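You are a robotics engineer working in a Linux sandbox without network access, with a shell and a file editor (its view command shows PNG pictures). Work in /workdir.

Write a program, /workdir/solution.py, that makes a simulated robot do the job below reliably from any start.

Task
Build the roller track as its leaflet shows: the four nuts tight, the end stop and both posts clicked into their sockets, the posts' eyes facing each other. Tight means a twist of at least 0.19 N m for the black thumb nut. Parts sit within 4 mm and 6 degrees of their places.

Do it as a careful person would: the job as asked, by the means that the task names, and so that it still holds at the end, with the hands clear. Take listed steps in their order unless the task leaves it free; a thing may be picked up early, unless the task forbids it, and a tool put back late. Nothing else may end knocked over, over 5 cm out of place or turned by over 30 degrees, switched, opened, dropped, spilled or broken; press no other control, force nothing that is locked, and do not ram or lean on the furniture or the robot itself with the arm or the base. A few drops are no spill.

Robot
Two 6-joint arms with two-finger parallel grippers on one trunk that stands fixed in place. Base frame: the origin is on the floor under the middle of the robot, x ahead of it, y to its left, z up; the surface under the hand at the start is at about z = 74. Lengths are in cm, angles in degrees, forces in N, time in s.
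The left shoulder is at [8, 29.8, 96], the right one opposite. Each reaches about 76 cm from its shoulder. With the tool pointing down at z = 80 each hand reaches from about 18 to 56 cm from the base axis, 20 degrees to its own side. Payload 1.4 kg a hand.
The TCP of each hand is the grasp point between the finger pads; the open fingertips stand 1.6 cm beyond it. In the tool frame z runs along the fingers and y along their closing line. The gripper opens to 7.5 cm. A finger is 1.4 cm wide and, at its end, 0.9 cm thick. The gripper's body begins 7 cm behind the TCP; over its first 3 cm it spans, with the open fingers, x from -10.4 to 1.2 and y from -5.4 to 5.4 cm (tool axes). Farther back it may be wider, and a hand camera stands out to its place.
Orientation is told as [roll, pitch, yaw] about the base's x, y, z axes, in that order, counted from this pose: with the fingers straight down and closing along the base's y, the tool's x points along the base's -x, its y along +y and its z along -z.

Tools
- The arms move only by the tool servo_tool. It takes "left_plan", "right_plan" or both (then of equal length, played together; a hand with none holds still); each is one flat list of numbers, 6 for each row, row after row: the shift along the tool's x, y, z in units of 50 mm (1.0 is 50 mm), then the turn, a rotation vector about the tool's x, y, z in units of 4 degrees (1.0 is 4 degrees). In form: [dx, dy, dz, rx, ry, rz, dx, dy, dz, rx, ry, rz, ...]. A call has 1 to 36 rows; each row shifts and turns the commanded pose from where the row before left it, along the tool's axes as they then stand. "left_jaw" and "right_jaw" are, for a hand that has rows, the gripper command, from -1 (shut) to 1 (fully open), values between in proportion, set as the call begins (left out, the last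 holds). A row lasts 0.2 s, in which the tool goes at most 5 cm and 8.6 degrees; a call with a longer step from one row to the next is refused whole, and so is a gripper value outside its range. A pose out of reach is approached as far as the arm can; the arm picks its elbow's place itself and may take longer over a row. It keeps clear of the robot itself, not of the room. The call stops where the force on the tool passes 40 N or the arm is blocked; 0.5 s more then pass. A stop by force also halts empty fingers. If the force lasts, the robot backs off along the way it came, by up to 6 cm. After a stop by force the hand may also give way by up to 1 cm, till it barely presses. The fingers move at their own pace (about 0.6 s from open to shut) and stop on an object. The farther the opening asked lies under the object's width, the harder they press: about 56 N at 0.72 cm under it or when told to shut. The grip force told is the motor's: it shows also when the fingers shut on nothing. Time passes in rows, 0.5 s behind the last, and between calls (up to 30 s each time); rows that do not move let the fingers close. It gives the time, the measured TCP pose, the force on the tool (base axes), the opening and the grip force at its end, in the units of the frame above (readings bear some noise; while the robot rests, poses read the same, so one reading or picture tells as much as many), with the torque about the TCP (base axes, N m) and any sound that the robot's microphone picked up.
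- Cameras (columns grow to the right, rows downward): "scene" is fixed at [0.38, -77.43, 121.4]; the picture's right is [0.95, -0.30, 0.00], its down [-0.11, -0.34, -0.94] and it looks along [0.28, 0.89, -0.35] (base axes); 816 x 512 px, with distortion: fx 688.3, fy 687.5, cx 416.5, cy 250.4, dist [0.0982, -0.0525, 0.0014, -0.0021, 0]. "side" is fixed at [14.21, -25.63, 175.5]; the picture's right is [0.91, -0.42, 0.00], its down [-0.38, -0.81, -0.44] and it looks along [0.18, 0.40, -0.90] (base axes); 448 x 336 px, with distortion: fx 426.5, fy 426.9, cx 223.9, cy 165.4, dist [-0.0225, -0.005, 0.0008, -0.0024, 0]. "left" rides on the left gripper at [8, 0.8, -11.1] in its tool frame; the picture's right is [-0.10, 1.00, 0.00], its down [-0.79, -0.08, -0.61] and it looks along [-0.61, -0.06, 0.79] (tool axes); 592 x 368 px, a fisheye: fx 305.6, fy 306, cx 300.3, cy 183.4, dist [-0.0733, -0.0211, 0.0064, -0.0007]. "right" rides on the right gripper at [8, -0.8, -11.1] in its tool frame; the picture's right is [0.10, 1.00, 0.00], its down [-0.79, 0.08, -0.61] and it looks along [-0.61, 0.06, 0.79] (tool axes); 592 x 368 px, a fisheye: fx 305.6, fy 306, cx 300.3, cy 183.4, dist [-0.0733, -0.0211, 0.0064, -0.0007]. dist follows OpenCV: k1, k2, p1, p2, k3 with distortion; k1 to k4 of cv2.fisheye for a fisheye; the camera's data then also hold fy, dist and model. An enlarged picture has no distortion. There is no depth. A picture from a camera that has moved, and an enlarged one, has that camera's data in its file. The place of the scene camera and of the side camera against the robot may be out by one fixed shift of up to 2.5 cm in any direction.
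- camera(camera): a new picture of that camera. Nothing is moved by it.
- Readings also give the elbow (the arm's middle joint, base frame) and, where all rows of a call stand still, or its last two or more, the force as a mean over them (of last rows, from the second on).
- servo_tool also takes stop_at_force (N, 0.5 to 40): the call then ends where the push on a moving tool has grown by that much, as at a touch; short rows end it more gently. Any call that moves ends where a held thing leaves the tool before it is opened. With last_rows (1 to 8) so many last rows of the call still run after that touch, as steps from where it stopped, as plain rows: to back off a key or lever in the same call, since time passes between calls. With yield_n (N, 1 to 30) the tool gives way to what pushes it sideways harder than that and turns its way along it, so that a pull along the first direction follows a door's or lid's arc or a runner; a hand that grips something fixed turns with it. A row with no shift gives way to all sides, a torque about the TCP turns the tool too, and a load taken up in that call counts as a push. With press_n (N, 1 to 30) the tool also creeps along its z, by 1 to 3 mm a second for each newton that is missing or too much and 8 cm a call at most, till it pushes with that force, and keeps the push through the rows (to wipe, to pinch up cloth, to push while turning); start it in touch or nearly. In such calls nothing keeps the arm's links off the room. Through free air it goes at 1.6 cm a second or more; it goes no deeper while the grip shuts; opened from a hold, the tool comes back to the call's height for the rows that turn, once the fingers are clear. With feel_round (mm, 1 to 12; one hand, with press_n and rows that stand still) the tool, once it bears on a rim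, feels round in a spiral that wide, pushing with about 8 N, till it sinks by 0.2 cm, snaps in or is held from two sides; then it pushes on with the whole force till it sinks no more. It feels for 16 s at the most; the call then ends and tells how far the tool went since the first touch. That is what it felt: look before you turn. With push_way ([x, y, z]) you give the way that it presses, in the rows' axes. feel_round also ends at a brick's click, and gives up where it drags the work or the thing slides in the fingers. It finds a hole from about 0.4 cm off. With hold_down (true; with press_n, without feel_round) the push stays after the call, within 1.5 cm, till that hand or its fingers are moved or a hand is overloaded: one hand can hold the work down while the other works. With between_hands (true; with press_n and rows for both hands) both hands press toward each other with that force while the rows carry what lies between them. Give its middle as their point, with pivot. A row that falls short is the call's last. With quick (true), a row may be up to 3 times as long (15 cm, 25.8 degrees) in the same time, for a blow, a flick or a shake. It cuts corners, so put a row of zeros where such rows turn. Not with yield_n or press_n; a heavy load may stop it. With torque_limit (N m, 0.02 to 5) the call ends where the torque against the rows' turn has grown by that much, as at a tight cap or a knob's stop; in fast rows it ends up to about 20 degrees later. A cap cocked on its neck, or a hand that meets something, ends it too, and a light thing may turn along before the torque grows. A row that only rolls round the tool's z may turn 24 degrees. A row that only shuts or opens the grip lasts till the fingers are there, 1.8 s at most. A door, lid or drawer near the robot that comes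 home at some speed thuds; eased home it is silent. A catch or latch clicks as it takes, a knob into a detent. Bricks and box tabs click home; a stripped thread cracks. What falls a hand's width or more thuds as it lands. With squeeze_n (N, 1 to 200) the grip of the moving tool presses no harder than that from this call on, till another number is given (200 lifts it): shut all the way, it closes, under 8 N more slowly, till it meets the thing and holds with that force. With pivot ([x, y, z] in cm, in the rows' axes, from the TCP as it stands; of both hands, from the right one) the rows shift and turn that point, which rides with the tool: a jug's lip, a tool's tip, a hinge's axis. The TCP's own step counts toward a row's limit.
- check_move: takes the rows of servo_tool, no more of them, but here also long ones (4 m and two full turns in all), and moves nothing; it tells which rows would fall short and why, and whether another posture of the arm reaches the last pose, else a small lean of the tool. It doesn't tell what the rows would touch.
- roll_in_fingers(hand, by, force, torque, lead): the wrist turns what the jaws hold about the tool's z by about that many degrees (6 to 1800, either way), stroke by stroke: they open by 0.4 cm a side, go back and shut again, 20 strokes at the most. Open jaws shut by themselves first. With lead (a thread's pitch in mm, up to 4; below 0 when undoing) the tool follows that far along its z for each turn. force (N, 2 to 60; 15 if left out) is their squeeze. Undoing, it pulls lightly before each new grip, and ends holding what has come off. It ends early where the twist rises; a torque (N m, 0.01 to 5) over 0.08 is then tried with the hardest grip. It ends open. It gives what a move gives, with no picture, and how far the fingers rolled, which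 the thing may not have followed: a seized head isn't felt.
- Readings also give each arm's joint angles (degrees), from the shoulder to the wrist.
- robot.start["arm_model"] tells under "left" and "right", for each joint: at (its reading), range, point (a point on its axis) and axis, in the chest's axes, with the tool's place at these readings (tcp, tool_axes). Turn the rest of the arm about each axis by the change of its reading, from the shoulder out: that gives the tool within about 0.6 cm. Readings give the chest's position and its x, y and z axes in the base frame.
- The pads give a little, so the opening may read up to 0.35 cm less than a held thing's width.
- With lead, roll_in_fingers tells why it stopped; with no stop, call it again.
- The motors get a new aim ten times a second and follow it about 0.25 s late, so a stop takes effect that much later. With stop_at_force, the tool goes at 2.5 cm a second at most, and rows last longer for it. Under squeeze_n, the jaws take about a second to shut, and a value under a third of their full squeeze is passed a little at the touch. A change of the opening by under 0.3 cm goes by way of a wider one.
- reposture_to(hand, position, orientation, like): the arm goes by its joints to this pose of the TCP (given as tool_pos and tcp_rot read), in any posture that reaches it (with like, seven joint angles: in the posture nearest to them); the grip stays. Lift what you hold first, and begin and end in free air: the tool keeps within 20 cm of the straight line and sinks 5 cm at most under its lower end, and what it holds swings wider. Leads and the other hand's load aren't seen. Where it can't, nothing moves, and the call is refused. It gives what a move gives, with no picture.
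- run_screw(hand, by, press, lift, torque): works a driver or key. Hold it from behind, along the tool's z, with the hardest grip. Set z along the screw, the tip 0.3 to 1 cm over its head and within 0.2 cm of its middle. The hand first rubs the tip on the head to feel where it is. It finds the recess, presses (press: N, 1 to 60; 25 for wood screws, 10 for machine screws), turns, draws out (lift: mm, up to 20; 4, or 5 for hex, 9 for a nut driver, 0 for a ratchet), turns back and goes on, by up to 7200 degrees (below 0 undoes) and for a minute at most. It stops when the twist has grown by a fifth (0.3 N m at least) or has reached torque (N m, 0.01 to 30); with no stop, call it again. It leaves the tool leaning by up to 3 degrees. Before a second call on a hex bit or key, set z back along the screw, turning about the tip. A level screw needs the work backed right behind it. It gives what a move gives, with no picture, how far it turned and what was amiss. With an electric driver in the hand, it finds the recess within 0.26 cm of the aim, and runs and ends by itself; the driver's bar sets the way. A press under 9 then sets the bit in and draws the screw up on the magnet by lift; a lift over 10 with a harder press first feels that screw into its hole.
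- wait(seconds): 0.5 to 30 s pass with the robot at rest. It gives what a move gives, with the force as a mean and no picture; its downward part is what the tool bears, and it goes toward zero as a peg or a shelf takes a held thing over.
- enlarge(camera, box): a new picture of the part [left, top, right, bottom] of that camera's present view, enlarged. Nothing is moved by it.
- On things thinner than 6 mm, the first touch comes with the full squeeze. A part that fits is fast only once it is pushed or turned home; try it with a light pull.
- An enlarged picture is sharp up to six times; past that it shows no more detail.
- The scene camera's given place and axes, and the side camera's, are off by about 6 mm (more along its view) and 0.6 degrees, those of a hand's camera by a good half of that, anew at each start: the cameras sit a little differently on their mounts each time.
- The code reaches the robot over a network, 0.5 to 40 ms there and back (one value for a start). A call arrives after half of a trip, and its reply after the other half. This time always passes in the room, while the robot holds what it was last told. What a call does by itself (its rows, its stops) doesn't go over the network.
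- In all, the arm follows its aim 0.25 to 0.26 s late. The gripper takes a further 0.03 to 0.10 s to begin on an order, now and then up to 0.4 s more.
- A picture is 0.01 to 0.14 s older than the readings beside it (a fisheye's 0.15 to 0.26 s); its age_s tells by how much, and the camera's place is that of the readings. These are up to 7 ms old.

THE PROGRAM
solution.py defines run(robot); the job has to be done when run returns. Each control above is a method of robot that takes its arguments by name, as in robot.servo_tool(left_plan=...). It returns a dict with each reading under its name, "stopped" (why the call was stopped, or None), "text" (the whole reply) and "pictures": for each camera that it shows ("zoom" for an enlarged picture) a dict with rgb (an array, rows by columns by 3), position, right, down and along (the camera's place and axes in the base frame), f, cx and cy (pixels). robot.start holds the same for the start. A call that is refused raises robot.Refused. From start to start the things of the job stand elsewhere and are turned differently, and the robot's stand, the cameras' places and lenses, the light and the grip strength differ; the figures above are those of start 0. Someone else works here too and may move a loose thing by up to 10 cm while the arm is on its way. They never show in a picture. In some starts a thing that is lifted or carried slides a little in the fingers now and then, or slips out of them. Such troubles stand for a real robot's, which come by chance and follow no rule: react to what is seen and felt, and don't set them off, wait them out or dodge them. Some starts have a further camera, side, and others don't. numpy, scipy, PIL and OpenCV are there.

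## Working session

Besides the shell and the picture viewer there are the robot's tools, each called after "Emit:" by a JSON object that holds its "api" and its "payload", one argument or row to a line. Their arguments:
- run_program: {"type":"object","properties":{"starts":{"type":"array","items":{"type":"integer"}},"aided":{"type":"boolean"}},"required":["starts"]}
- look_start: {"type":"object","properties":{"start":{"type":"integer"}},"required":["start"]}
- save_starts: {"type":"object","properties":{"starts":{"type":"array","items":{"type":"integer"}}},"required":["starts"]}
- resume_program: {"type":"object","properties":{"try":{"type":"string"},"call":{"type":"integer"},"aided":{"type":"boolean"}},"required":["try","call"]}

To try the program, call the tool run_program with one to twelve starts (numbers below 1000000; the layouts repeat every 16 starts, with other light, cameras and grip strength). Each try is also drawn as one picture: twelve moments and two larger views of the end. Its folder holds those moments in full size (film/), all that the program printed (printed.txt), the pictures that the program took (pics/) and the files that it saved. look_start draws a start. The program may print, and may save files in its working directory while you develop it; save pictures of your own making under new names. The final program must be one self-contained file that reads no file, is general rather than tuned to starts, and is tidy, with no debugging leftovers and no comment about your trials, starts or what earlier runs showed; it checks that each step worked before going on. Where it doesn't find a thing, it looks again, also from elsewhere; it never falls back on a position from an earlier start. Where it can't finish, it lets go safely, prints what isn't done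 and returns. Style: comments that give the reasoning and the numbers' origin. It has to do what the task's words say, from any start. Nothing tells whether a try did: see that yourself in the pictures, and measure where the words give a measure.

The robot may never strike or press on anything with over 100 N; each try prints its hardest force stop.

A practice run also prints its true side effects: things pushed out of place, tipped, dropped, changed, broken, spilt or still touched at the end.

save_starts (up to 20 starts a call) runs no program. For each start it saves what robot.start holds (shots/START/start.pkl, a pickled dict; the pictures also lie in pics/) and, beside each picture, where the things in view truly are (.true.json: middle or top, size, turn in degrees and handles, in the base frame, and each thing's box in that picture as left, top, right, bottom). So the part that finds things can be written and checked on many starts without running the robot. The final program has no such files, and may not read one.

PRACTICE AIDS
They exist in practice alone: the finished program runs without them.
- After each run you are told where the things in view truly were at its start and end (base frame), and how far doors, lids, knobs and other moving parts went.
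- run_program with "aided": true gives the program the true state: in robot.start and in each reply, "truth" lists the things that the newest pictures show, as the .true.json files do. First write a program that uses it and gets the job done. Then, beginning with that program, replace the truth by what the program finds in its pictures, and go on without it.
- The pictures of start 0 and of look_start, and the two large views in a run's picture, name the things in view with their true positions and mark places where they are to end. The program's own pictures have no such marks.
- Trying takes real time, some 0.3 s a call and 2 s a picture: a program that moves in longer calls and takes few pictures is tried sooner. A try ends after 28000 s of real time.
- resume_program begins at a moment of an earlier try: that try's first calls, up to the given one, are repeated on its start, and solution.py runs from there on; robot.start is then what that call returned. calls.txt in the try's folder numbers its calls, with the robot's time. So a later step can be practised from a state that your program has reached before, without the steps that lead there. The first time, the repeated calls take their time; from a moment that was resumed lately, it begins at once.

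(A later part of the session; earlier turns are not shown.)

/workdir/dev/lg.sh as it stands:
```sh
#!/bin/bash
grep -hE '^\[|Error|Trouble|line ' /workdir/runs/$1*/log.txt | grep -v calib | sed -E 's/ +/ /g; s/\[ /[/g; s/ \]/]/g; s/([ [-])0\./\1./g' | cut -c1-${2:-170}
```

```bash
cd /workdir; cat src/70_hands.py
```

```text
# ------------------------------------------------------------------------------------------------ taking and setting

def snapped(arm):
    """Whether a part was heard to snap into its socket, and not to pop out again."""
    return "snap" in arm.heard.split("pop")[-1]


BEARING = 12  # N: a force that reads more than this is not the joints' friction alone
THREAD = 0.55  # how far over the rail a nut rests before it is turned
TIGHT = 0.4  # N m: the task's 0.19, up to 0.1 of the wrist's own friction in the reading, and as much for its noise


class Hands(Planner):
    def locate(self, thing, view, rough):
        """Puts a resting thing, with all that it holds, where the view shows it; tells whether the view does."""
        group = [thing] + [t for t in self.things if t.holder is thing]
        spin = 0.01 if thing.kind == "nut" and tilt(thing.pose) < 45 else np.degrees(1 / thing.solid.radius)
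        doubt = np.array([1, 1, 0.6, 0.7, 0.7, 0.6 * spin]) * (0.7 if rough else 0.25)
        if thing.holder:
            doubt[2:5] = 0.005, 0.03, 0.03
        if rough:
            fit = best_fit(group, [view], doubt, spread(0, 1, 0.8), self.things)
            if fit.score < 0.5:
                fit = max(fit, best_fit(group, [view], 1.5 * doubt, spread(0, 1, 1.7), self.things), key=lambda f: f.score)
        else:
            fit = Fit(group, [view], doubt, (0.3, 0.15, 0.08), self.things)
        LOG("locate", thing.kind, fit.x, fit.score, fit.count)
        if fit.score < least_score(thing.kind):
            return not rough and fit.count < 30  # too little of it is in view to tell
        thing.put(fit.pose, thing.holder)
        along = rough and thing.kind == "rail" and lengthwise(thing, view, self.others(thing))
        if along:
            thing.local = thing.local @ shift(along)
            thing.put(best_fit(group, [view], doubt, [(x, 0, 0, 0, 0, 0) for x in (0, -0.6, 0.6)], self.things).pose, None)
        return True

    def find(self, arm, thing, rough):
        """Looks at a resting thing and at what holds it. Returns how far it is from where it was expected."""
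        before, view = thing.bounds, arm.look(thing.bounds, 2.5 if rough or thing.holder else 1)
        for t, roughly in ((thing.holder, rough), (thing, rough and not thing.holder)):
            if t and not self.locate(t, view, roughly):
                raise Astray(t, "does not show where it was")
        return norm(thing.bounds - before).max()

    def berths(self, kind):
        """The empty places that holders have for a kind of part, as (holder, pose in it)."""
        places = {("bed", kind): SEATS.get(kind, []), ("rack", "plate"): IN_RACK, ("tray", "roller"): IN_TRAY}
        return [(holder, M) for holder in self.things for M in places.get((holder.kind, kind), [])
                if not self.occupant(holder, kind, M)]

    def occupant(self, holder, kind, place):
        return next((t for t in self.things if t.holder is holder and t.kind == kind
                     and norm(t.local[:2, 3] - place[:2, 3]) < 1), None)

    def seek(self, thing):
        """Finds a thing anew, first within the 10 cm that someone may have moved it, and notes what holds it."""
        kind, before, things = thing.kind, thing.pose, self.things
        self.things = [t for t in things if thing not in (t, t.holder)]
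        try:
            berths = [(holder, M @ shift(z=THREAD / 2 * (kind == "nut"))) for holder, M in self.berths(kind)]
            self.views = [self.close_view(thing.bounds * (1, 1, 0) + (0, 0, TABLE + 1), yaw, 12) for yaw in (0, 60)]
            found = self.gather(kind, 1, [before] + [holder.pose @ M for holder, M in berths], True)[0]
            pose = self.lie_of(found) if kind == "nut" and found.middle[2] < TABLE + 3 else found.pose
        finally:
            self.things, self.views = things, []
        pose = pose @ Rz(180 * (LOOKS[kind][0] == 180 and pose[:3, 0] @ before[:3, 0] < 0))
        thing.put(pose, None)
        LOG("SOUGHT", kind, thing.middle, tilt(pose))
        # A stop or post is set anew even if it stands in its socket, since only the snap tells that it is fast.
        for holder, M in berths if kind not in STANDING else ():
            if norm(apply(holder.pose @ M, thing.solid.middle) - thing.middle) < 0.6:
                thing.local, thing.holder = M, holder
                if holder is self.bed and kind != "nut" and not self.seated(thing, self.close_view(thing.bounds, 0, 5)):
                    thing.put(pose, None)

    def see_grip(self, plan, views):
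        """Measures how the held thing sits in the fingers, which centre it and square it but for its pitch.

        The hand's own camera tells its distance and pitch poorly, so without a second view what was known before
        counts for much, unless it has clearly slid.
        """
        thing, tool = plan.thing, views[0].tool
        thing.local = plan.grip
        along = 0.3 if thing.kind == "rail" else 0.02  # a rail's ends are too far off to be seen well at the pick
        doubt = (along, 0.04, 0.02, 0.2, 0.15, 0.25) if len(views) == 1 else (0.2, 0.04, 0.2, 0.3, 1, 0.3)
        fit = Fit([thing], views, doubt, (0.25, 0.15, 0.08), self.things, tool)
        starts = [(x, 0, z, 0, pitch, 0) for x, z in ((0, 0), (0, 0.45), (0.4, 0.2), (-0.4, 0.2)) for pitch in (0, -2.5, 2.5)]
        slid = best_fit([thing], views, (0.4, 0.04, 0.3, 0.3, 3, 0.3), starts, self.things, tool, 0.3)
        LOG("grip", fit.x, fit.each, "or", slid.x, slid.each)
        if slid.score > (1.05 if len(views) > 1 else 1.1 if thing.kind == "nut" else 1.25) * fit.score:
            fit = slid
        if fit is slid or len(views) > 1:
            plan.grip = step(fit.x * (1, 0, 1, 0, 1, 0)) @ plan.grip
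        thing.put(fit.pose, plan.arm)

    def watch(self, arm, points):
        """The parked hand's view of the other's work, set right by the bed that it shows: a list of one or none."""
        watcher = self.arms[arm is self.arms[0]]
        view = watcher.look(apply(inv(watcher.fix), np.vstack([points, self.bed.bounds])), 1)
        view.fix, view.beside = watcher.fix, gripper(arm.pose, arm.width, SOLID_FINGERS) + [(CAMERA, arm.pose)]
        group, frame = [self.bed] + [thing for thing in self.things if thing.holder is self.bed], view.pose
        frame[:3, 3] = self.bed.middle
        doubt = 1.5, 1.5, 0.4, 0.8, 0.8, 0.8
        fit = Fit(group, [view], doubt, (0.5, 0.2, 0.08), self.things, frame)
        for reach in (0.8, 1.8):
            if fit.score < 0.55:
                fit = max(fit, best_fit(group, [view], doubt, spread(0, 1, reach), self.things, frame), key=lambda f: f.score)
        LOG("watch", fit.x, fit.score, fit.count)
        if fit.score < 0.45 or fit.count < 100:
            watcher.fix = np.eye(4)
            return []
        view.fix = watcher.fix = step(twist(inv(fit.move) @ view.fix))  # step keeps rounding errors from piling up
        return [view]

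    def reach(self, plan, pose, width):
        """Hovers over a pose in the part's frame. Tells whether the part lies near enough to where the plan has it."""
        self.go(plan.arm, hover(plan.thing.pose @ pose), width=width)
        return self.find(plan.arm, plan.thing, True) < 1.5

    def pick(self, plan):
        arm, thing, grasp = plan.arm, plan.thing, plan.grasp
        M, top = thing.pose @ grasp.pick, apply(thing.pose, thing.solid.corners)[:, 2].max()
        near = grasp.pick @ shift(z=(top + 0.6 - apply(M, (0, 0, TIP))[2]) / M[2, 2])  # the fingertips just over the part
        self.missed.append(M)  # until it has worked
        for _ in range(3):
            arm.slide(thing.pose @ near, 1.5)
            moved = self.find(arm, thing, False)
            if moved > 1.5:
                raise Astray(thing, "has moved")
            if moved < 0.4:
                break
        arm.settle(thing.pose @ near, (0, 0, TIP), 0.15, 0.8)
        M = thing.pose @ grasp.pick
        arm.slide(M, 1.5)
        if abs(arm.force[2]) > BEARING:
            arm.play([arm.q])
        else:
            arm.settle(M, (0, 0, TIP / 2), 0.12, 0.8, tries=2)
        LOG("down", twist(inv(M) @ arm.pose), arm.force)
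        if norm(apply(arm.pose, (0, 0, TIP / 2)) - apply(M, (0, 0, TIP / 2))) > 0.6:
            raise Trouble("the hand does not get down to the " + thing.kind)
        # As a rolled hand shuts, its lower fingertip leaves the table; so it follows down, to keep the upper one low.
        sink = 0.02 * abs(grasp.roll) * (thing.kind in FLAT)
        arm.play([arm.inverse(shift(z=-sink) @ arm.forward(arm.goal))], 5, 0, squeeze_n=200)
        LOG("shut", arm.width, arm.reply[arm.side + "_grip_force"], twist(inv(M) @ arm.pose))
        if abs(arm.width - grasp.width + 0.1) > 0.35:
            raise Astray(thing, "is not rightly between the fingers, which shut to %.1f cm" % arm.width)
        self.missed.pop()
        plan.origin, plan.grip = M @ inv(grasp.hold), step(twist(inv(arm.pose) @ M) * (1, 0, 1, 0, 1, 0)) @ inv(grasp.hold)
        arm.held, arm.span, thing.holder, thing.local = thing, grasp.width, arm, plan.grip
        up = plan.origin[:3, 2] if thing.kind == "plate" else np.array([0, 0, 1])
        arm.slide(shift(*2.5 * up) @ M, 1.3)
        self.see_grip(plan, [arm.look(thing.bounds, 0.8)])

    def release(self, arm, holder):
        arm.held.put(arm.held.pose, holder)
        arm.held = None
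        arm.jaws(arm.span + 0.7)
        arm.back_off()

    def set_down(self, plan):
        """Stands the held part on its spot. The soft arm is aimed 0.3 cm too low, so that the part surely bears."""
        arm, thing = plan.arm, plan.thing
        self.go(arm, shift(z=2.5) @ plan.goal @ inv(thing.local))
        self.see_grip(plan, [arm.look(thing.bounds, 0.8)])
        M = plan.goal @ inv(thing.local)
        arm.slide(shift(z=1) @ M, 1.5)
        arm.settle(M, thing.local[:3, 3], 0.3, 1, 1.0, 2)
        arm.nudge(M, thing.local[:3, 3], 9, -0.3)
        LOG("set", twist(inv(plan.goal) @ thing.pose), arm.force)
        self.release(arm, None)
        if isinstance(plan.grasp, Tipper):  # it may have come to rest otherwise than meant
            self.lost.append(thing)
        else:
            self.find(arm, thing, True)

    def rake(self, plan, pull):
        """Puts the shut fingers behind a rail and draws it nearer."""
        arm, M = plan.arm, plan.thing.pose @ plan.hook
        arm.slide(M @ shift(z=-2.5), 1.5)
        arm.settle(M @ shift(z=-2.5), (0, 0, TIP), 0.2, 1, tries=2)
        arm.slide(M, 1.5)
        LOG("hook", twist(inv(M) @ arm.pose), arm.force)
        self.lost.append(plan.thing)
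        arm.slide(shift(*pull) @ M, 0.6)
        LOG("raked", twist(inv(shift(*pull) @ M) @ arm.pose), arm.force)
        arm.slide(shift(*pull * 0.9 + (0, 0, 4)) @ M, 1.5)
        plan.thing.local = plan.goal

    def misfit(self, thing, seat):
        """The steps of a part's ends from their places in the seat, in the bed's frame."""
        P = thing.solid.bounds[::2] * ((0, 1, 0) if thing.kind == "roller" else (1, 1, 0))
        return apply(inv(self.bed.pose) @ thing.pose, P) - apply(seat, P)

    def sight_seat(self, plan, rough=False):
        """One picture of the held part and the bed, which tells the one's place against the other."""
        thing, goal = plan.thing, self.bed.pose @ plan.seat
        view = plan.arm.look(np.vstack([thing.bounds, apply(goal, thing.solid.bounds),
                                        apply(goal, box(pair(4), pair(4), [0]))]), 1.5)
        if not (self.locate(self.bed, view, rough) or not rough and self.locate(self.bed, view, True)):
            raise Astray(self.bed, "does not show where it was")
        self.see_grip(plan, [view] + self.watch(plan.arm, thing.bounds))

    def over_seat(self, plan, x=0.0, y=0.0, z=0.0):
        """The tool's pose that has the held part so far from its seat, along the bed's axes."""
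        return self.bed.pose @ shift(x, y, z) @ plan.seat @ inv(plan.thing.local)

    def align(self, plan, aside):
        """Brings the held part to 0.4 cm over where it would meet its seat, and so far aside."""
        thing, part = plan.thing, PARTS[plan.thing.kind]
        sharp = np.array([0.5, 0.5, np.degrees(0.04 / norm(thing.solid.bounds[0, :2]))])
        for _ in range(4):
            off = self.misfit(thing, plan.seat) - (*aside, part.entry + 0.4)
            LOG("  off", off[[0, 3]].ravel(), plan.arm.force)
            if norm(off[:, :2]).max() < 0.6 * part.play and abs(off[:, 2]).max() < 0.3 or abs(plan.arm.force[2]) > BEARING:
                break
            square = norm((off - off.mean(0))[:, :2]).max() < 0.4 * part.play and np.ptp(off[:, 2]) < 0.2
            plan.arm.nudge(self.over_seat(plan, *aside, part.entry), thing.local[:3, 3], 9 if square else sharp, 0.4)

    def insert(self, plan):
        """Tries the part in its seat with light pecks, each aimed by a new picture, and lowers it once it goes in."""
        arm, thing, part = plan.arm, plan.thing, PARTS[plan.thing.kind]
        self.go(arm, self.over_seat(plan, z=part.clear))
        arm.heard = ""
        self.sight_seat(plan, True)
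        if thing.kind in STANDING:  # these come down clear of the nuts and rails, and in from outside
            out = unit(plan.seat[:2, 3]) * (2.4 if thing.kind == "stop" else 0.8)
            arm.slide(self.over_seat(plan, *out, part.clear), 1.5)
            arm.slide(self.over_seat(plan, *out, part.entry + 0.9), 1.5)
            self.sight_seat(plan)
            self.align(plan, out)
        arm.slide(self.over_seat(plan, z=part.entry + 0.6), 1.5)
        away = heading(inv(self.bed.pose) @ arm.pose)
        if thing.kind == "nut":  # it sinks only 0.45 cm, too little for pictures; so its collar first feels the stud's tip
            self.sight_seat(plan)
            self.peck(plan, apply(Rz(away), (0, 0.45, 0))[:2])
            arm.slide(self.over_seat(plan, z=part.entry + 0.6))
        # Later pecks go round the first one, beginning along the camera's direction, in which it is least sure.
        for reach, angle in [(0, 0)] * 3 + [(1, a) for a in (0, 180, 60, 240, 120, 300)] + [(0, 0)]:
            aside = apply(Rz(away + angle), (reach * part.play, 0, 0))[:2]
            self.align(plan, aside)
            self.sight_seat(plan)
            self.peck(plan, aside)
            self.sight_seat(plan)
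            LOG("peck", reach, angle, self.misfit(thing, plan.seat)[[0, 3]].ravel(), arm.force, arm.heard)
            if self.lower(plan):
                return
            arm.slide(self.over_seat(plan, *aside, part.entry + 0.6))
        raise Trouble("the %s does not go in" % thing.kind)

    def peck(self, plan, aside):
        """Lowers the held part, so far aside of its seat, to 0.5 cm under where it would meet it."""
        self.align(plan, aside)
        plan.arm.nudge(self.over_seat(plan, *aside, PARTS[plan.thing.kind].entry), plan.thing.local[:3, 3], 9, -0.5)
        plan.rim = max(plan.rim, plan.arm.pose[2, 3])
        LOG("landed", self.misfit(plan.thing, plan.seat)[[0, 3]].ravel(), plan.arm.force, plan.rim - plan.arm.pose[2, 3])

    def depth(self, plan):
        """How far the corners of the held part have gone in. For a nut the pictures may tell up to 0.15 cm too much."""
        depth = PARTS[plan.thing.kind].entry - self.misfit(plan.thing, plan.seat)[:, 2]
        return np.full(4, max(depth.mean() - 0.15, plan.rim - plan.arm.pose[2, 3])) if plan.thing.kind == "nut" else depth

    def lower(self, plan):
        """Takes a part that has found its way in down to its seat; tells whether it got there."""
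        arm, thing, depth = plan.arm, plan.thing, self.depth(plan)
        aside = norm(self.misfit(thing, plan.seat).mean(0)[:2])
        if thing.kind in STANDING:
            return depth.mean() > 0.12 and aside < 0.2 + max(depth.mean() - 0.25, 0) / 2 and self.click(plan)
        if depth.mean() > 0.08 and depth.min() < 0.25:  # the peck may only have fallen short
            arm.slide(shift(z=-0.3) @ arm.forward(arm.goal))
            depth = self.depth(plan) - 0.05  # the arm gives about so much
            LOG("deeper", depth[[0, 3]], arm.force)
        if thing.kind == "nut" or depth.min() < 0.25:  # a nut drops onto its thread by itself
            return depth.min() > 0.25 and aside < 0.55
        arm.slide(self.over_seat(plan, z=-0.1), 0.8, stop_at_force=15)
        self.sight_seat(plan)
        LOG("lowered", self.misfit(thing, plan.seat)[[0, 3]].ravel(), arm.force, arm.reply["stopped"])
        return self.misfit(thing, plan.seat)[:, 2].max() < 0.4

    def click(self, plan):
        """Presses a part straight into its socket, harder step by step and with a wiggle, till it snaps."""
        arm, thing = plan.arm, plan.thing
        foot, force, height = thing.local[:3, 3], 4, self.misfit(thing, plan.seat)[:, 2].mean()
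        while force <= 20 and not snapped(arm):
            wiggle = [(1, 0), (0, 1), (-1, 0), (0, -1), (0, 0)] if force > 4 else [(0, 0)]
            arm.bear(self.over_seat(plan, z=max(height - 0.1, 0)), foot, [(x, y, -force) for x, y in wiggle])
            before, height = height, self.misfit(thing, plan.seat)[:, 2].mean()
            LOG("press", force, self.misfit(thing, plan.seat)[[0, 3]].ravel(), arm.force, arm.heard)
            force += 4 * (before - height < 0.15)
            if height > 0.45 and norm(self.misfit(thing, plan.seat).mean(0)[:2]) > 0.35:  # it is sliding off the rim
                break
        arm.bear(self.over_seat(plan, z=height), foot, [(0, 0, 0)])
        self.sight_seat(plan)
        LOG("pressed", self.misfit(thing, plan.seat)[[0, 3]].ravel(), arm.force, arm.heard)
        return snapped(arm)

    def seated(self, thing, view):
        """Whether a view shows the part within the task's 0.4 cm of where it should be on the bed."""
        if not (self.locate(self.bed, view, False) or self.locate(self.bed, view, True)):
            return False
        fit = Fit([thing], [view], (0.2, 0.2, 0.2, 1, 1, 1), (0.3, 0.15, 0.08), self.things)
        off = norm(apply(fit.move, thing.bounds[::2]) - thing.bounds[::2]).max()  # at the corners of its underside
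        LOG("placed", thing.kind, fit.x, fit.score, fit.count, off)
        return fit.score > (0.55 if thing.kind in ("plate", "rail") else 0.4) and off < 0.4  # long edges match by chance

    def confirm(self, arm, thing):
        if not (self.seated(thing, arm.look(thing.bounds, 4)) or
                any(self.seated(thing, self.close_view(thing.bounds, yaw, 5)) for yaw in (0, 70))):
            raise Astray(thing, "is not in its seat")

    def tighten(self, nut, arm, poses):
        """Runs a nut down in strokes of the wrist, then twists it in small steps till the torque reads TIGHT."""
        LOG("stroke", arm.side, len(poses), tilt(poses[0]))
        self.go(arm, self.bed.pose @ poses[0] @ shift(z=-2.5), width=3.8)
        self.locate(self.bed, arm.look(nut.bounds, 4), True)
        arm.slide(shift(z=0.15) @ self.bed.pose @ poses[0])
        # Each stroke sinks a little more than the thread's 0.1 cm a turn, to keep the nut on it.
        path = [arm.inverse(shift(z=z) @ self.bed.pose @ M) for z, M in zip(np.linspace(0.15, 0, len(poses)), poses)]
        small_steps = [a + (b - a) * t for a, b in zip(path[:7], path[1:]) for t in (1 / 3, 2 / 3, 1)]
        snug = tight = False
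        for k in range(6 + 400 // len(path)):  # the thread takes six turns; this allows nine
            arm.jaws(0, 5, squeeze_n=50 if snug else 22)  # at 22 N the fingers ride over the nut's corners near TIGHT
            if arm.width < 1.9:
                raise Astray(nut, "is not on its stud")
            before = arm.torque[2], arm.width, apply(inv(self.bed.pose @ nut.local), arm.pose[:3, 3])
            if snug:
                for q in small_steps:  # the pads give so much that a step adds under 0.1 N m
                    earlier = arm.torque[2]
                    arm.play([q], 1)
                    LOG("  twist", q[5] - path[0][5], arm.q[5] - path[0][5], arm.torque, arm.heard)
                    tight = (earlier + arm.torque[2]) / 2 >= TIGHT
                    if tight:
                        break
                snug = arm.torque[2] > TIGHT / 2
                HOOK("tight", self, arm, path, tight)
            else:
                snug = not arm.play(path[1:], 1, torque_limit=0.22)
            LOG("turn", k, *before, "->", arm.torque[2], apply(inv(self.bed.pose @ nut.local), arm.pose[:3, 3]), arm.force, arm.reply["stopped"], arm.heard)
            arm.jaws(3.8)
            arm.restart()
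            if tight:
                nut.local = shift(*nut.local[:2, 3], RAIL_TOP)
                return arm.back_off(3)
            done = np.argmin([abs(q[5] - arm.q[5]) for q in path])
            arm.play(path[done::-1], 2)
            arm.rebase()
            if abs(arm.q - path[0]).max() > 0.5:
                arm.play(path[:1], 2)
        raise Trouble("the nut does not get tight")
```

```bash
cd /workdir; cat src/80_job.py; cat dev/hooks.py; cat dev/e17.py; cat build.sh; cat dev/w.py dev/off.py
```

```text
# ---------------------------------------------------------------------------------------------------------------- job

MOVES, FAILURES = 16, 5  # for one seat; drags, relays and parts in the way can take half of these moves


class Job(Hands):
    def carry_out(self, plan):
        """Carries out a plan, unless the part turns out to lie elsewhere."""
        arm, thing = plan.arm, plan.thing
        if not plan.grasp:
            pull = apply(plan.goal, plan.hook[:3, 3]) - apply(thing.pose, plan.hook[:3, 3])
            if self.reach(plan, plan.hook, 0):
                self.rake(plan, pull)
        elif arm.held or self.reach(plan, plan.grasp.pick, plan.grasp.opening):
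            if not arm.held:
                self.pick(plan)
            if plan.seat is None:
                return self.set_down(plan)
            self.insert(plan)
            self.release(arm, self.bed)
            thing.local = shift(z=THREAD * (thing.kind == "nut")) @ plan.seat
            if thing.kind in STANDING and not snapped(arm):
                raise Astray(thing, "has popped out of its socket")

    def fill(self, kind, seat):
        """Gets a part of a kind into a seat, and makes sure of it. After whatever goes wrong it takes stock and goes on."""
        plan, arm, relays, failures, self.stuck = None, self.arms[0], 0, 0, []
        for _ in range(MOVES):
            try:
                # A plate or roller stays in the hand for another try, as it would not stay put on the table.
                if arm.held and arm.held.kind in LOOSE:
                    self.put_away(plan)
                while self.lost:
                    self.seek(self.lost[0])
                    self.lost.pop(0)
                if not self.occupant(self.bed, kind, seat):
                    if not arm.held:
                        parts = [t for t in self.things if t.kind == kind and t.holder is not self.bed]
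                        plan = self.next_move(sorted(parts, key=lambda t: norm(t.middle - self.arms[0].base)), seat, relays)
                        arm = plan.arm
                        relays += plan.seat is None and plan.hook is None and plan.thing.kind == kind
                        LOG("RAKE", arm.side, plan.cost, plan.thing.middle, plan.hook[:3, 3], tilt(plan.hook), plan.goal[:2, 3], heading(inv(plan.thing.pose) @ plan.goal)) if not plan.grasp else LOG("PLAN", plan.thing.kind, arm.side, plan.cost, plan.thing.middle, plan.grasp.hold[:3, 3], "tilt %.0f" % tilt(plan.grasp.hold), "lean %.0f %.0f" % (tilt(plan.thing.pose @ plan.grasp.pick), tilt(plan.goal @ plan.grasp.hold)), plan.grasp.roll, plan.grasp.swivel, plan.goal[:2, 3] if plan.seat is None else "")
                    self.carry_out(plan)
                thing = self.occupant(self.bed, kind, seat)
                if thing:
                    if kind == "nut":
                        arm, poses = self.stroke(thing, arm)
                        self.tighten(thing, arm, poses)
                    return self.confirm(arm, thing)
            except Trouble as trouble:
                print("Trouble:", trouble)
                LOG("TROUBLE", trouble, arm.heard)
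                self.free(arm, trouble)
                CHECK(self, "trouble")
                failures += 1
                if failures == FAILURES or isinstance(trouble, Missing):
                    break
        if arm.held:
            self.put_away(plan)
        raise Trouble("a %s could not be put in" % kind)

    def free(self, arm, trouble):
        """Notes what has gone astray, and takes an empty hand away from the work."""
        if isinstance(trouble, Astray) and trouble.thing not in self.lost:
            self.lost.append(trouble.thing)
        if arm.held in self.lost:
            arm.held.put(arm.held.pose, None)
            arm.held = None
        if not arm.held and arm.pose[2, 3] < TABLE + 12:
            arm.jaws(arm.width + 0.8)
            arm.back_off()

    def put_away(self, plan):
        """Stands the held part on a free spot, or else where it came from."""
        arm, thing = plan.arm, plan.thing
        spots = self.spots(thing, SEATS[thing.kind][0]) if thing.kind in LOOSE else []
        M = self.best_goal(arm, thing, inv(thing.local), arm.span, spots, 25)[1]
        plan.goal = plan.origin if M is None else M @ thing.local
        self.set_down(plan)

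    def inspect(self):
        """Looks at the finished track once more. Returns the parts that no view shows in their seats."""
        doubtful = [thing for thing in self.things if thing.holder is self.bed and thing.kind != "plate"]  # rails hide those
        for yaw in (0, 70, -70):
            if doubtful:
                view = self.close_view(np.vstack([thing.bounds for thing in doubtful]), yaw, 3)
                doubtful = [thing for thing in doubtful if not self.seated(thing, view)]
        return doubtful

    def clear(self):
        for arm in self.arms:
            if not arm.held:
                self.park(arm)


def run(robot):
    job, steps = Job(robot), [(kind, seat) for kind in PARTS for seat in SEATS[kind]]
    try:
        job.survey()
        COMPARE(job); CHECK(job, "survey")
        while steps:
            job.fill(*steps[0])
            CHECK(job, "%s%d" % (steps[0][0], 16 - len(steps)))
            steps.pop(0)
        for thing in job.inspect():
            print("The last look does not show a %s in its seat." % thing.kind)
    except (Trouble, robot.Refused) as trouble:
        print("Stopped:", trouble)
    print("Not done: " + ", ".join(kind for kind, _ in steps) if steps else "All parts are put in.")
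    try:
        job.clear()
    except (Trouble, robot.Refused) as trouble:
        print("The hands are not drawn back:", trouble)

# ==== development hooks (not part of the final program) ====
import pickle as _pk, os as _os, time as _time, glob as _glob, traceback as _tb
np.set_printoptions(suppress=True,precision=2,linewidth=200,legacy='1.25')
_LOG=open('log.txt','w',buffering=1) if not globals().get('OFFLINE') else None
_NV=[0]; _SC=[]
def _clock(): return max([x.reply['clock'] for x in getattr(_SC[0],'arms',[])] or [0]) if _SC else 0
def LOG(*a):
    print('[%.1f v%d]'%(_clock(),_NV[0]-1),*[('%.2f'%x if isinstance(x,float) else x) for x in a],file=_LOG)
_START=int(_os.getcwd().split('start')[-1].split('_')[0]) if 'start' in _os.getcwd() else 0
if not globals().get('OFFLINE'):
    _vi=View.__init__
    def _vinit(self,arm,picture):
        _vi(self,arm,picture); self.index=_NV[0]; _NV[0]+=1; ts=_SC[0].things
        _os.makedirs('views',exist_ok=True)
        _pk.dump(dict(side=arm.side,width=arm.width,pic={**picture,'rgb':None},fix=getattr(arm,'fix',np.eye(4)),other=[(a.pose,a.width,a.held and ts.index(a.held)) for a in getattr(_SC[0],'arms',[]) if a is not arm],told_mount=arm.told_mount,mount=arm.mount,offsets=arm.offsets,base=arm.base,told_base=arm.told_base,first=arm.first,errors=arm.errors,lash=arm.lash,white=arm.white,clock=arm.reply['clock'],
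                      held=arm.held and (arm.held.kind,arm.held.local),hi=arm.held and ts.index(arm.held),things=[(t.kind if t.kind!='box' else 'nut',t.pose) for t in ts],holders=[ts.index(t.holder) if t.holder in ts else None for t in ts]),open('views/%d.pkl'%self.index,'wb'))
    View.__init__=_vinit
    _an=Arm.note; _AF=open('arm.txt','w',buffering=1)
    def _anote(self,reply):
        _an(self,reply)
        if hasattr(self,'aim'): print(reply['clock'],int(self.side=='left'),int(bool(reply.get('stopped'))),*np.r_[joints(self.aim),self.read,self.force,self.torque,self.width].round(3),file=_AF)
    Arm.note=_anote
    _si=Scene.__init__
    def _sinit(self,*a): _SC.append(self); self.things=[]; _si(self,*a)
    Scene.__init__=_sinit
def CHECK(job,name):
    "pickles the job's state for resume_program"
    robot=job.arms[0].robot; pics=[a.reply.get('pictures') for a in job.arms]
    class P(_pk.Pickler):
        def persistent_id(s,o):
            if o is robot: return 'robot'
            if isinstance(o,View) or o is not None and any(o is p for p in pics): return 'none'
            if isinstance(o,type) and globals().get(o.__name__) is o: return o.__name__
    with open('ck_%.2f_%s.pkl'%(_clock(),name.replace(' ','-')),'wb') as f: P(f).dump(job)
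    LOG('CHECK',name,'cpu %.0f'%_time.process_time())
def RESTORE(cls,robot,f=None):
    if f is None:
        fs=_glob.glob('/workdir/tmp/ck/%d_*.pkl'%_START); t=lambda f: float(f.split('_')[-1][:-4]); f=min(fs,key=lambda f:abs(t(f)-robot.start['clock'])); LOG('restored',f,robot.start['clock'])
    class U(_pk.Unpickler):
        def persistent_load(s,k): return robot if k=='robot' else None if k=='none' else globals().get(k,cls)
    job=U(open(f,'rb')).load(); job.__class__=cls; _SC[:]=[job]
    if not hasattr(job,'area'):
        for t in job.things: t.solid=SOLIDS[t.kind]
        for a in job.arms: a.span=0; a.fix=np.eye(4)
        job.missed=[]; job.stuck=[]; job.mark_off(job.clutter)
    for t in job.things:
        if t.kind not in ('box',): t.solid=SOLIDS[t.kind]
        if t.kind=='stand': job.stand=t
    for a in job.arms: a.miss=getattr(a,'miss',np.zeros(6))
    if not hasattr(job,'lost'): job.lost=[]
    return job
def COMPARE(job):
    T=_pk.load(open('/workdir/tmp/truth.pkl','rb'))[_START%16]; o=''
    for t in job.things:
        c=[(norm(t.middle[:2]-m[:2]),(heading(t.pose)-y+180)%360-180) for n,m,y in T if t.kind in n.replace('reflector post','reflector')]
        if c: d,a=min(c); o+=' %s %.1f'%(t.kind[:3],d)+(' (%.0f)'%a if t.kind in POSTS else '')
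    LOG('vs truth',o)
def SKIP(cls,robot):
    "takes the survey of this start from an earlier try"
    f=sorted(_glob.glob('/workdir/runs/*_start%d/ck_*_survey.pkl'%_START))[-1]; job=RESTORE(cls,robot,f)
    for a in job.arms: a.fix=np.eye(4); a.read=None; a.lash=np.zeros(6); a.note(robot.start); a.restart()
    return job
def HOOK(*a): pass
_run=run
def run(robot):
    try: _run(robot)
    except Exception: LOG(_tb.format_exc()); print('CRASH',_tb.format_exc()[-300:])
#!/bin/bash
# build.sh [extra dev file...] : development build; build.sh final : the tidy program
cd /workdir
if [ "$1" = final ]; then cat src/*.py > solution.py; else
 (echo "import os; os.environ['OMP_NUM_THREADS']=os.environ['OPENBLAS_NUM_THREADS']='1'"; cat src/*.py dev/hooks.py "$@") > solution.py; fi
python3 -m py_compile solution.py
from off import *
# w.py run:idx ... : views from several runs, with things as known at that time
a=sys.argv[1:]; sc=.66; bare='-b' in a; a=[x for x in a if x!='-b']
if '-s' in a: i=a.index('-s'); sc=float(a[i+1]); del a[i:i+2]
ims=[]
for x in a:
    r,i=x.split(':'); r=r.replace('/','_start')
    for v in load(r,list(map(int,i.split(',')))): ims.append(draw(v,[] if bare else v.things,sc,label='%s %d'%(r[-2:],v.index)))
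tile(ims,2 if len(ims)<5 else 3 if len(ims)<10 else 4)
import os; os.environ['OMP_NUM_THREADS']=os.environ['OPENBLAS_NUM_THREADS']='1'
import pickle,glob,time,sys,numpy as np,cv2
from show import tile,gam
OFFLINE=True
exec(compile(''.join(open(f).read() for f in sorted(glob.glob('/workdir/src/*.py'))),'src','exec'))
np.set_printoptions(suppress=True,precision=2,linewidth=200)
LOG=print
START=pickle.load(open('/workdir/shots/0/start.pkl','rb')); TRUTH=pickle.load(open('/workdir/tmp/truth.pkl','rb'))
class _R: start=START
def rundir(r): return glob.glob(f'/workdir/runs/{r}*')[0]
def load(r,idx=None,arms=None):
    d=rundir(r); fs=sorted(glob.glob(d+'/pics/*_zoom.png'),key=lambda f:int(os.path.basename(f).split('_')[0])); ms=sorted(int(os.path.basename(f)[:-4]) for f in glob.glob(d+'/views/*.pkl')); out=[]
    for i,f in zip(ms,fs[-len(ms):] if len(fs)>len(ms) else fs):
        if idx is not None and i not in idx: continue
        m=pickle.load(open(f'{d}/views/{i}.pkl','rb'))
        a=Arm(_R,m['side']) if arms is None else arms.setdefault(m['side'],Arm(_R,m['side']))
        for k in('told_mount','mount','offsets','base','width'): setattr(a,k,m[k])
        a.lash=m.get('lash',np.zeros(6)); a.white=m.get('white'); a.told_base=m.get('told_base',m['base']); a.first=m.get('first',a.first); a.errors=m.get('errors',a.errors)
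        v=View(a,{**m['pic'],'rgb':np.ascontiguousarray(cv2.imread(f)[:,:,::-1])}); v.meta=m; v.index=i
        v.things=[Thing(k,p) for k,p in m['things']]; out.append(v)
        for t,h in zip(v.things,m.get('holders',[])):
            if h is not None: t.put(t.pose,v.things[h])
        a.read=v.read; a.lash=np.zeros(6); a.fix=m.get('fix',np.eye(4))
        for M,w,h in m.get('other',[]):
            if h is not None:
                v.fix=a.fix; v.beside=gripper(M,w,SOLID_FINGERS)+[(CAMERA,M)]
                f=Fit([v.things[0]]+[t for t in v.things if t.holder is v.things[0]],[v],(1.5,1.5,1.5,.8,.8,.8),(1,.5,.2,.08),v.things); v.fix=inv(f.move)@v.fix
        if m.get('hi') is not None: a.held=v.things[m['hi']]; a.held.put(v.tool@m['held'][1],a)
    return out
def draw(v,items=(),scale=1,g=0.8,label=None):
    im=cv2.resize(gam(v.rgb[:,:,::-1],g),None,fx=scale,fy=scale,interpolation=cv2.INTER_CUBIC if scale>1 else cv2.INTER_AREA)
    for t in items:
        m=Match(v,[t],np.eye(4),0.05,[x for x in items if x is not t])
        if not len(m.P): continue
        w=m.hits(np.eye(4))
        for p,k in zip(m.px,w): cv2.circle(im,tuple(np.round(((p+.5)*scale-.5)*8).astype(int)),7,(0,255,0) if k>0.3 else (255,0,255),-1,cv2.LINE_AA,3)
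    cv2.putText(im,label or str(v.index),(3,14),0,.5,(0,0,255),1,cv2.LINE_AA); return im
def job_from(run,name,cls=None):
    g=dict(globals()); g['OFFLINE']=True; exec(open('/workdir/dev/hooks.py').read(),g)
    return g['RESTORE'](cls or globals().get('Job',Hands),None,sorted(glob.glob(rundir(run)+'/ck_*_%s.pkl'%name))[-1])
```

```bash
cd /workdir/dev; python3 w.py 031/34:9,28,29,17; cd ..; for s in 35 40 45; do echo == $s; dev/lg.sh 031_start$s 200 | grep -E 'DROP|lie|SOUGHT|UPRIGHT|PLAN|TROUBLE|Error'; done
```

```text
== 35
[31.3 v2] DROP nut [42.59 -.43 80.36] 71.86
[64.2 v6] lie [(283, 0, True), (261, 10, True), (108, 90, False), (86, 81, False), (404, 0, False), (357, 1, False)]
[64.2 v6] SOUGHT nut [41.58 -5.12 74.78] .07
[64.2 v6] PLAN nut left .15 [41.58 -5.12 74.78] lean 36 42 [51.5 -2.32] 78.00
[105.7 v8] TROUBLE the nut is not rightly between the fingers, which shut to .0 cm
[133.8 v12] lie [(289, 0, True), (243, 8, True), (142, 90, True), (121, 70, True), (408, 0, False), (354, 5, False)]
[133.8 v12] SOUGHT nut [41.24 -6.35 74.77] .07
[133.8 v12] PLAN nut left .95 [41.24 -6.35 74.77] lean 36 42 [51.5 -2.32] 78.00
[344.3 v35] lie [(84, 0, True), (93, 21, True), (200, 90, False), (179, 90, False), (92, 0, False), (103, 14, False)]
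[344.3 v35] SOUGHT nut [51.05 -2.51 75.16] 89.96
[344.3 v35] PLAN nut right .09 [51.05 -2.51 75.16] lean 46 20 [43.75 3.14] 24.00
[406.9 v43] lie [(254, 0, True), (277, 3, True), (84, 90, True), (102, 72, True), (139, 0, False), (196, 14, False)]
[406.9 v43] SOUGHT nut [43.99 3.07 75.37] 2.94
[406.9 v43] UPRIGHT
[436.4 v46] DROP nut [44.83 2.87 82.08] 41.45
[458.6 v50] lie [(214, 0, True), (221, 3, True), (88, 90, False), (121, 72, True), (116, 0, False), (168, 2, False)]
[458.6 v50] SOUGHT nut [48.94 .86 75.5] 2.84
[458.6 v50] UPRIGHT
[485.4 v53] DROP nut [49.63 -.22 79.97] 71.77
[508.1 v57] lie [(197, 0, True), (180, 1, True), (95, 90, True), (115, 80, True), (218, 0, False), (221, 1, False)]
[508.1 v57] SOUGHT nut [55.81 -.03 75.15] .66
[508.1 v57] PLAN nut right 4.14 [55.81 -.03 75.15] lean 45 31 [50. .82] 77.00
[597.7 v65] lie [(74, 0, True), (75, 17, True), (191, 90, False), (179, 89, False), (85, 0, False), (81, 14, False)]
[597.7 v65] SOUGHT nut [50.82 .73 75.29] 89.83
[597.7 v65] PLAN nut left .25 [50.82 .73 75.29] lean 46 20 [42.64 1.75] 24.00
[656.8 v73] lie [(264, 0, True), (270, 11, True), (95, 90, True), (100, 64, True), (144, 0, False), (208, 12, False)]
[656.8 v73] SOUGHT nut [42.89 2.12 74.76] 10.56
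[656.8 v73] UPRIGHT
== 40
[26.5 v2] DROP nut [39.71 -11.54 77.87] 50.23
[48.9 v6] lie [(290, 0, True), (270, 8, True), (145, 90, True), (137, 86, True), (416, 0, False), (377, 5, False)]
[48.9 v6] SOUGHT nut [43.61 -9.76 74.75] .09
[48.9 v6] PLAN sender left .38 [33.9 -6.29 78.26] lean 0 0 [32. .] .00
[114.3 v11] PLAN nut left 2.40 [43.61 -9.76 74.75] lean 36 42 [41. -9.82] 78.00
[186.2 v19] lie [(67, 0, True), (112, 11, True), (320, 90, False), (289, 90, True), (74, 0, False), (84, 9, False)]
[186.2 v19] SOUGHT nut [40.58 -9.95 75.15] 90.00
[186.2 v19] PLAN nut right .41 [40.58 -9.95 75.15] lean 46 20 [38.14 -9.25] 24.00
[248.9 v27] lie [(304, 0, True), (297, 8, True), (101, 90, True), (106, 82, True), (236, 0, False), (201, 12, False)]
[248.9 v27] SOUGHT nut [38.07 -9.38 74.7] .04
[248.9 v27] UPRIGHT
[277.3 v30] DROP nut [38.3 -7.97 82.08] 63.89
[305.2 v34] lie [(317, 0, True), (317, 8, True), (114, 90, False), (116, 72, True), (213, 0, False), (196, 12, False)]
[305.2 v34] SOUGHT nut [39.78 2.06 74.81] .09
[305.2 v34] UPRIGHT
[343.7 v37] DROP nut [39.04 -9.75 78.09] 38.14
[371.8 v41] lie [(308, 0, True), (298, 8, True), (99, 90, False), (107, 82, True), (238, 0, False), (220, 9, False)]
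[371.8 v41] SOUGHT nut [38.82 -9.61 74.71] .08
[371.8 v41] UPRIGHT
[398.6 v44] DROP nut [38.33 -8.09 82.33] 64.66
[421.1 v48] lie [(99, 0, True), (94, 6, True), (257, 90, True), (181, 90, True), (101, 0, False), (98, 2, False)]
[421.1 v48] SOUGHT nut [44.53 -9.7 75.22] 89.81
[421.1 v48] PLAN nut right 4.71 [44.53 -9.7 75.22] lean 46 20 [38.14 -9.25] 24.00
[485.3 v56] lie [(309, 0, True), (278, 8, True), (98, 90, False), (106, 82, True), (234, 0, False), (220, 9, False)]
[485.3 v56] SOUGHT nut [38.11 -9.47 74.69] .05
[485.3 v56] UPRIGHT
== 45
[25.5 v2] DROP nut [44.96 -6.58 82.13] 64.32
[48.6 v6] lie [(290, 0, True), (279, 9, True), (92, 90, False), (101, 76, True), (195, 0, False), (200, 12, False)]
[48.6 v6] SOUGHT nut [45.8 -8.13 74.77] .10
[48.6 v6] UPRIGHT
[71.7 v9] DROP nut [44.44 -7.69 78.92] 29.86
[94.2 v13] lie [(294, 0, True), (289, 8, True), (110, 90, False), (113, 74, True), (202, 0, False), (220, 10, False)]
[94.2 v13] SOUGHT nut [44.19 -8.34 74.76] .08
[94.2 v13] UPRIGHT
[119.4 v16] DROP nut [44.96 -9.12 81.95] 64.56
[142.7 v20] lie [(292, 0, True), (281, 10, True), (88, 90, False), (118, 63, True), (201, 0, False), (213, 11, False)]
[142.7 v20] SOUGHT nut [46.25 -9.93 74.77] .08
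[142.7 v20] UPRIGHT
[168.2 v23] DROP nut [44.27 -10.24 79.1] 29.61
[189.1 v27] lie [(278, 0, True), (261, 1, True), (132, 90, False), (118, 85, False), (366, 0, False), (340, 2, False)]
[189.1 v27] SOUGHT nut [48.2 -8.08 74.8] .08
[189.1 v27] PLAN nut right 6.86 [48.2 -8.08 74.8] lean 20 20 [45.5 -10.5] .00
[226.7 v29] TROUBLE the nut does not show where it was
[249.1 v33] lie [(269, 0, True), (246, 1, True), (117, 90, True), (117, 81, True), (340, 0, False), (325, 0, False)]
[249.1 v33] SOUGHT nut [47.04 -3.09 74.84] .11
[249.1 v33] PLAN nut right 3.25 [47.04 -3.09 74.84] lean 46 31 [47. -15.68] 77.00
[332.0 v41] lie [(105, 0, True), (111, 8, True), (182, 90, True), (183, 83, False), (116, 0, False), (118, 14, False)]
[332.0 v41] SOUGHT nut [47.02 -14.8 75.19] 82.55
[332.0 v41] PLAN nut right 3.23 [47.02 -14.8 75.19] lean 28 46 [44. -4.78] 24.00
[396.2 v49] lie [(285, 0, True), (253, 9, True), (144, 90, True), (153, 82, True), (378, 0, False), (352, 6, False)]
[396.2 v49] SOUGHT nut [43.89 -5.01 74.8] .05
[396.2 v49] PLAN nut left 4.83 [43.89 -5.01 74.8] lean 20 20 [45.5 -3.] .00
[486.4 v57] lie [(272, 0, True), (251, 1, True), (107, 90, True), (121, 78, True), (343, 0, False), (334, 1, False)]
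[486.4 v57] SOUGHT nut [45.53 -2.72 74.85] .11
[486.4 v57] PLAN nut right 2.75 [45.53 -2.72 74.85] lean 46 31 [47. -15.68] 77.00
[574.1 v66] lie [(103, 0, True), (106, 10, True), (177, 90, True), (180, 83, False), (111, 0, False), (118, 14, False)]
[574.1 v66] SOUGHT nut [47.24 -14.78 75.26] 82.73
[574.1 v66] PLAN nut right 3.43 [47.24 -14.78 75.26] lean 27 46 [44. -4.78] 24.00
[593.0 v68] TROUBLE the nut does not show where it was
[617.5 v72] lie [(103, 0, True), (108, 15, True), (177, 90, True), (177, 83, False), (109, 0, False), (112, 14, False)]
[617.5 v72] SOUGHT nut [47.17 -14.8 75.2] 82.91
[617.5 v72] PLAN nut right 2.45 [47.17 -14.8 75.2] lean 7 0 [40.65 -9.61] 90.00
[680.8 v80] lie [(82, 0, True), (105, 9, True), (312, 90, True), (284, 90, False), (93, 0, False), (89, 6, False)]
[680.8 v80] SOUGHT nut [41.2 -8.78 75.27] 89.99
[680.8 v80] PLAN nut right 2.20 [41.2 -8.78 75.27] lean 0 0 [44.35 -3.61] 90.00
[739.4 v88] lie [(87, 0, True), (104, 8, True), (236, 90, True), (217, 89, True), (100, 0, False), (106, 6, False)]
[739.4 v88] SOUGHT nut [43.77 -2.98 75.26] 89.84
[739.4 v88] PLAN nut left .35 [43.77 -2.98 75.26] lean 46 20 [38.14 -10.25] 24.00
```

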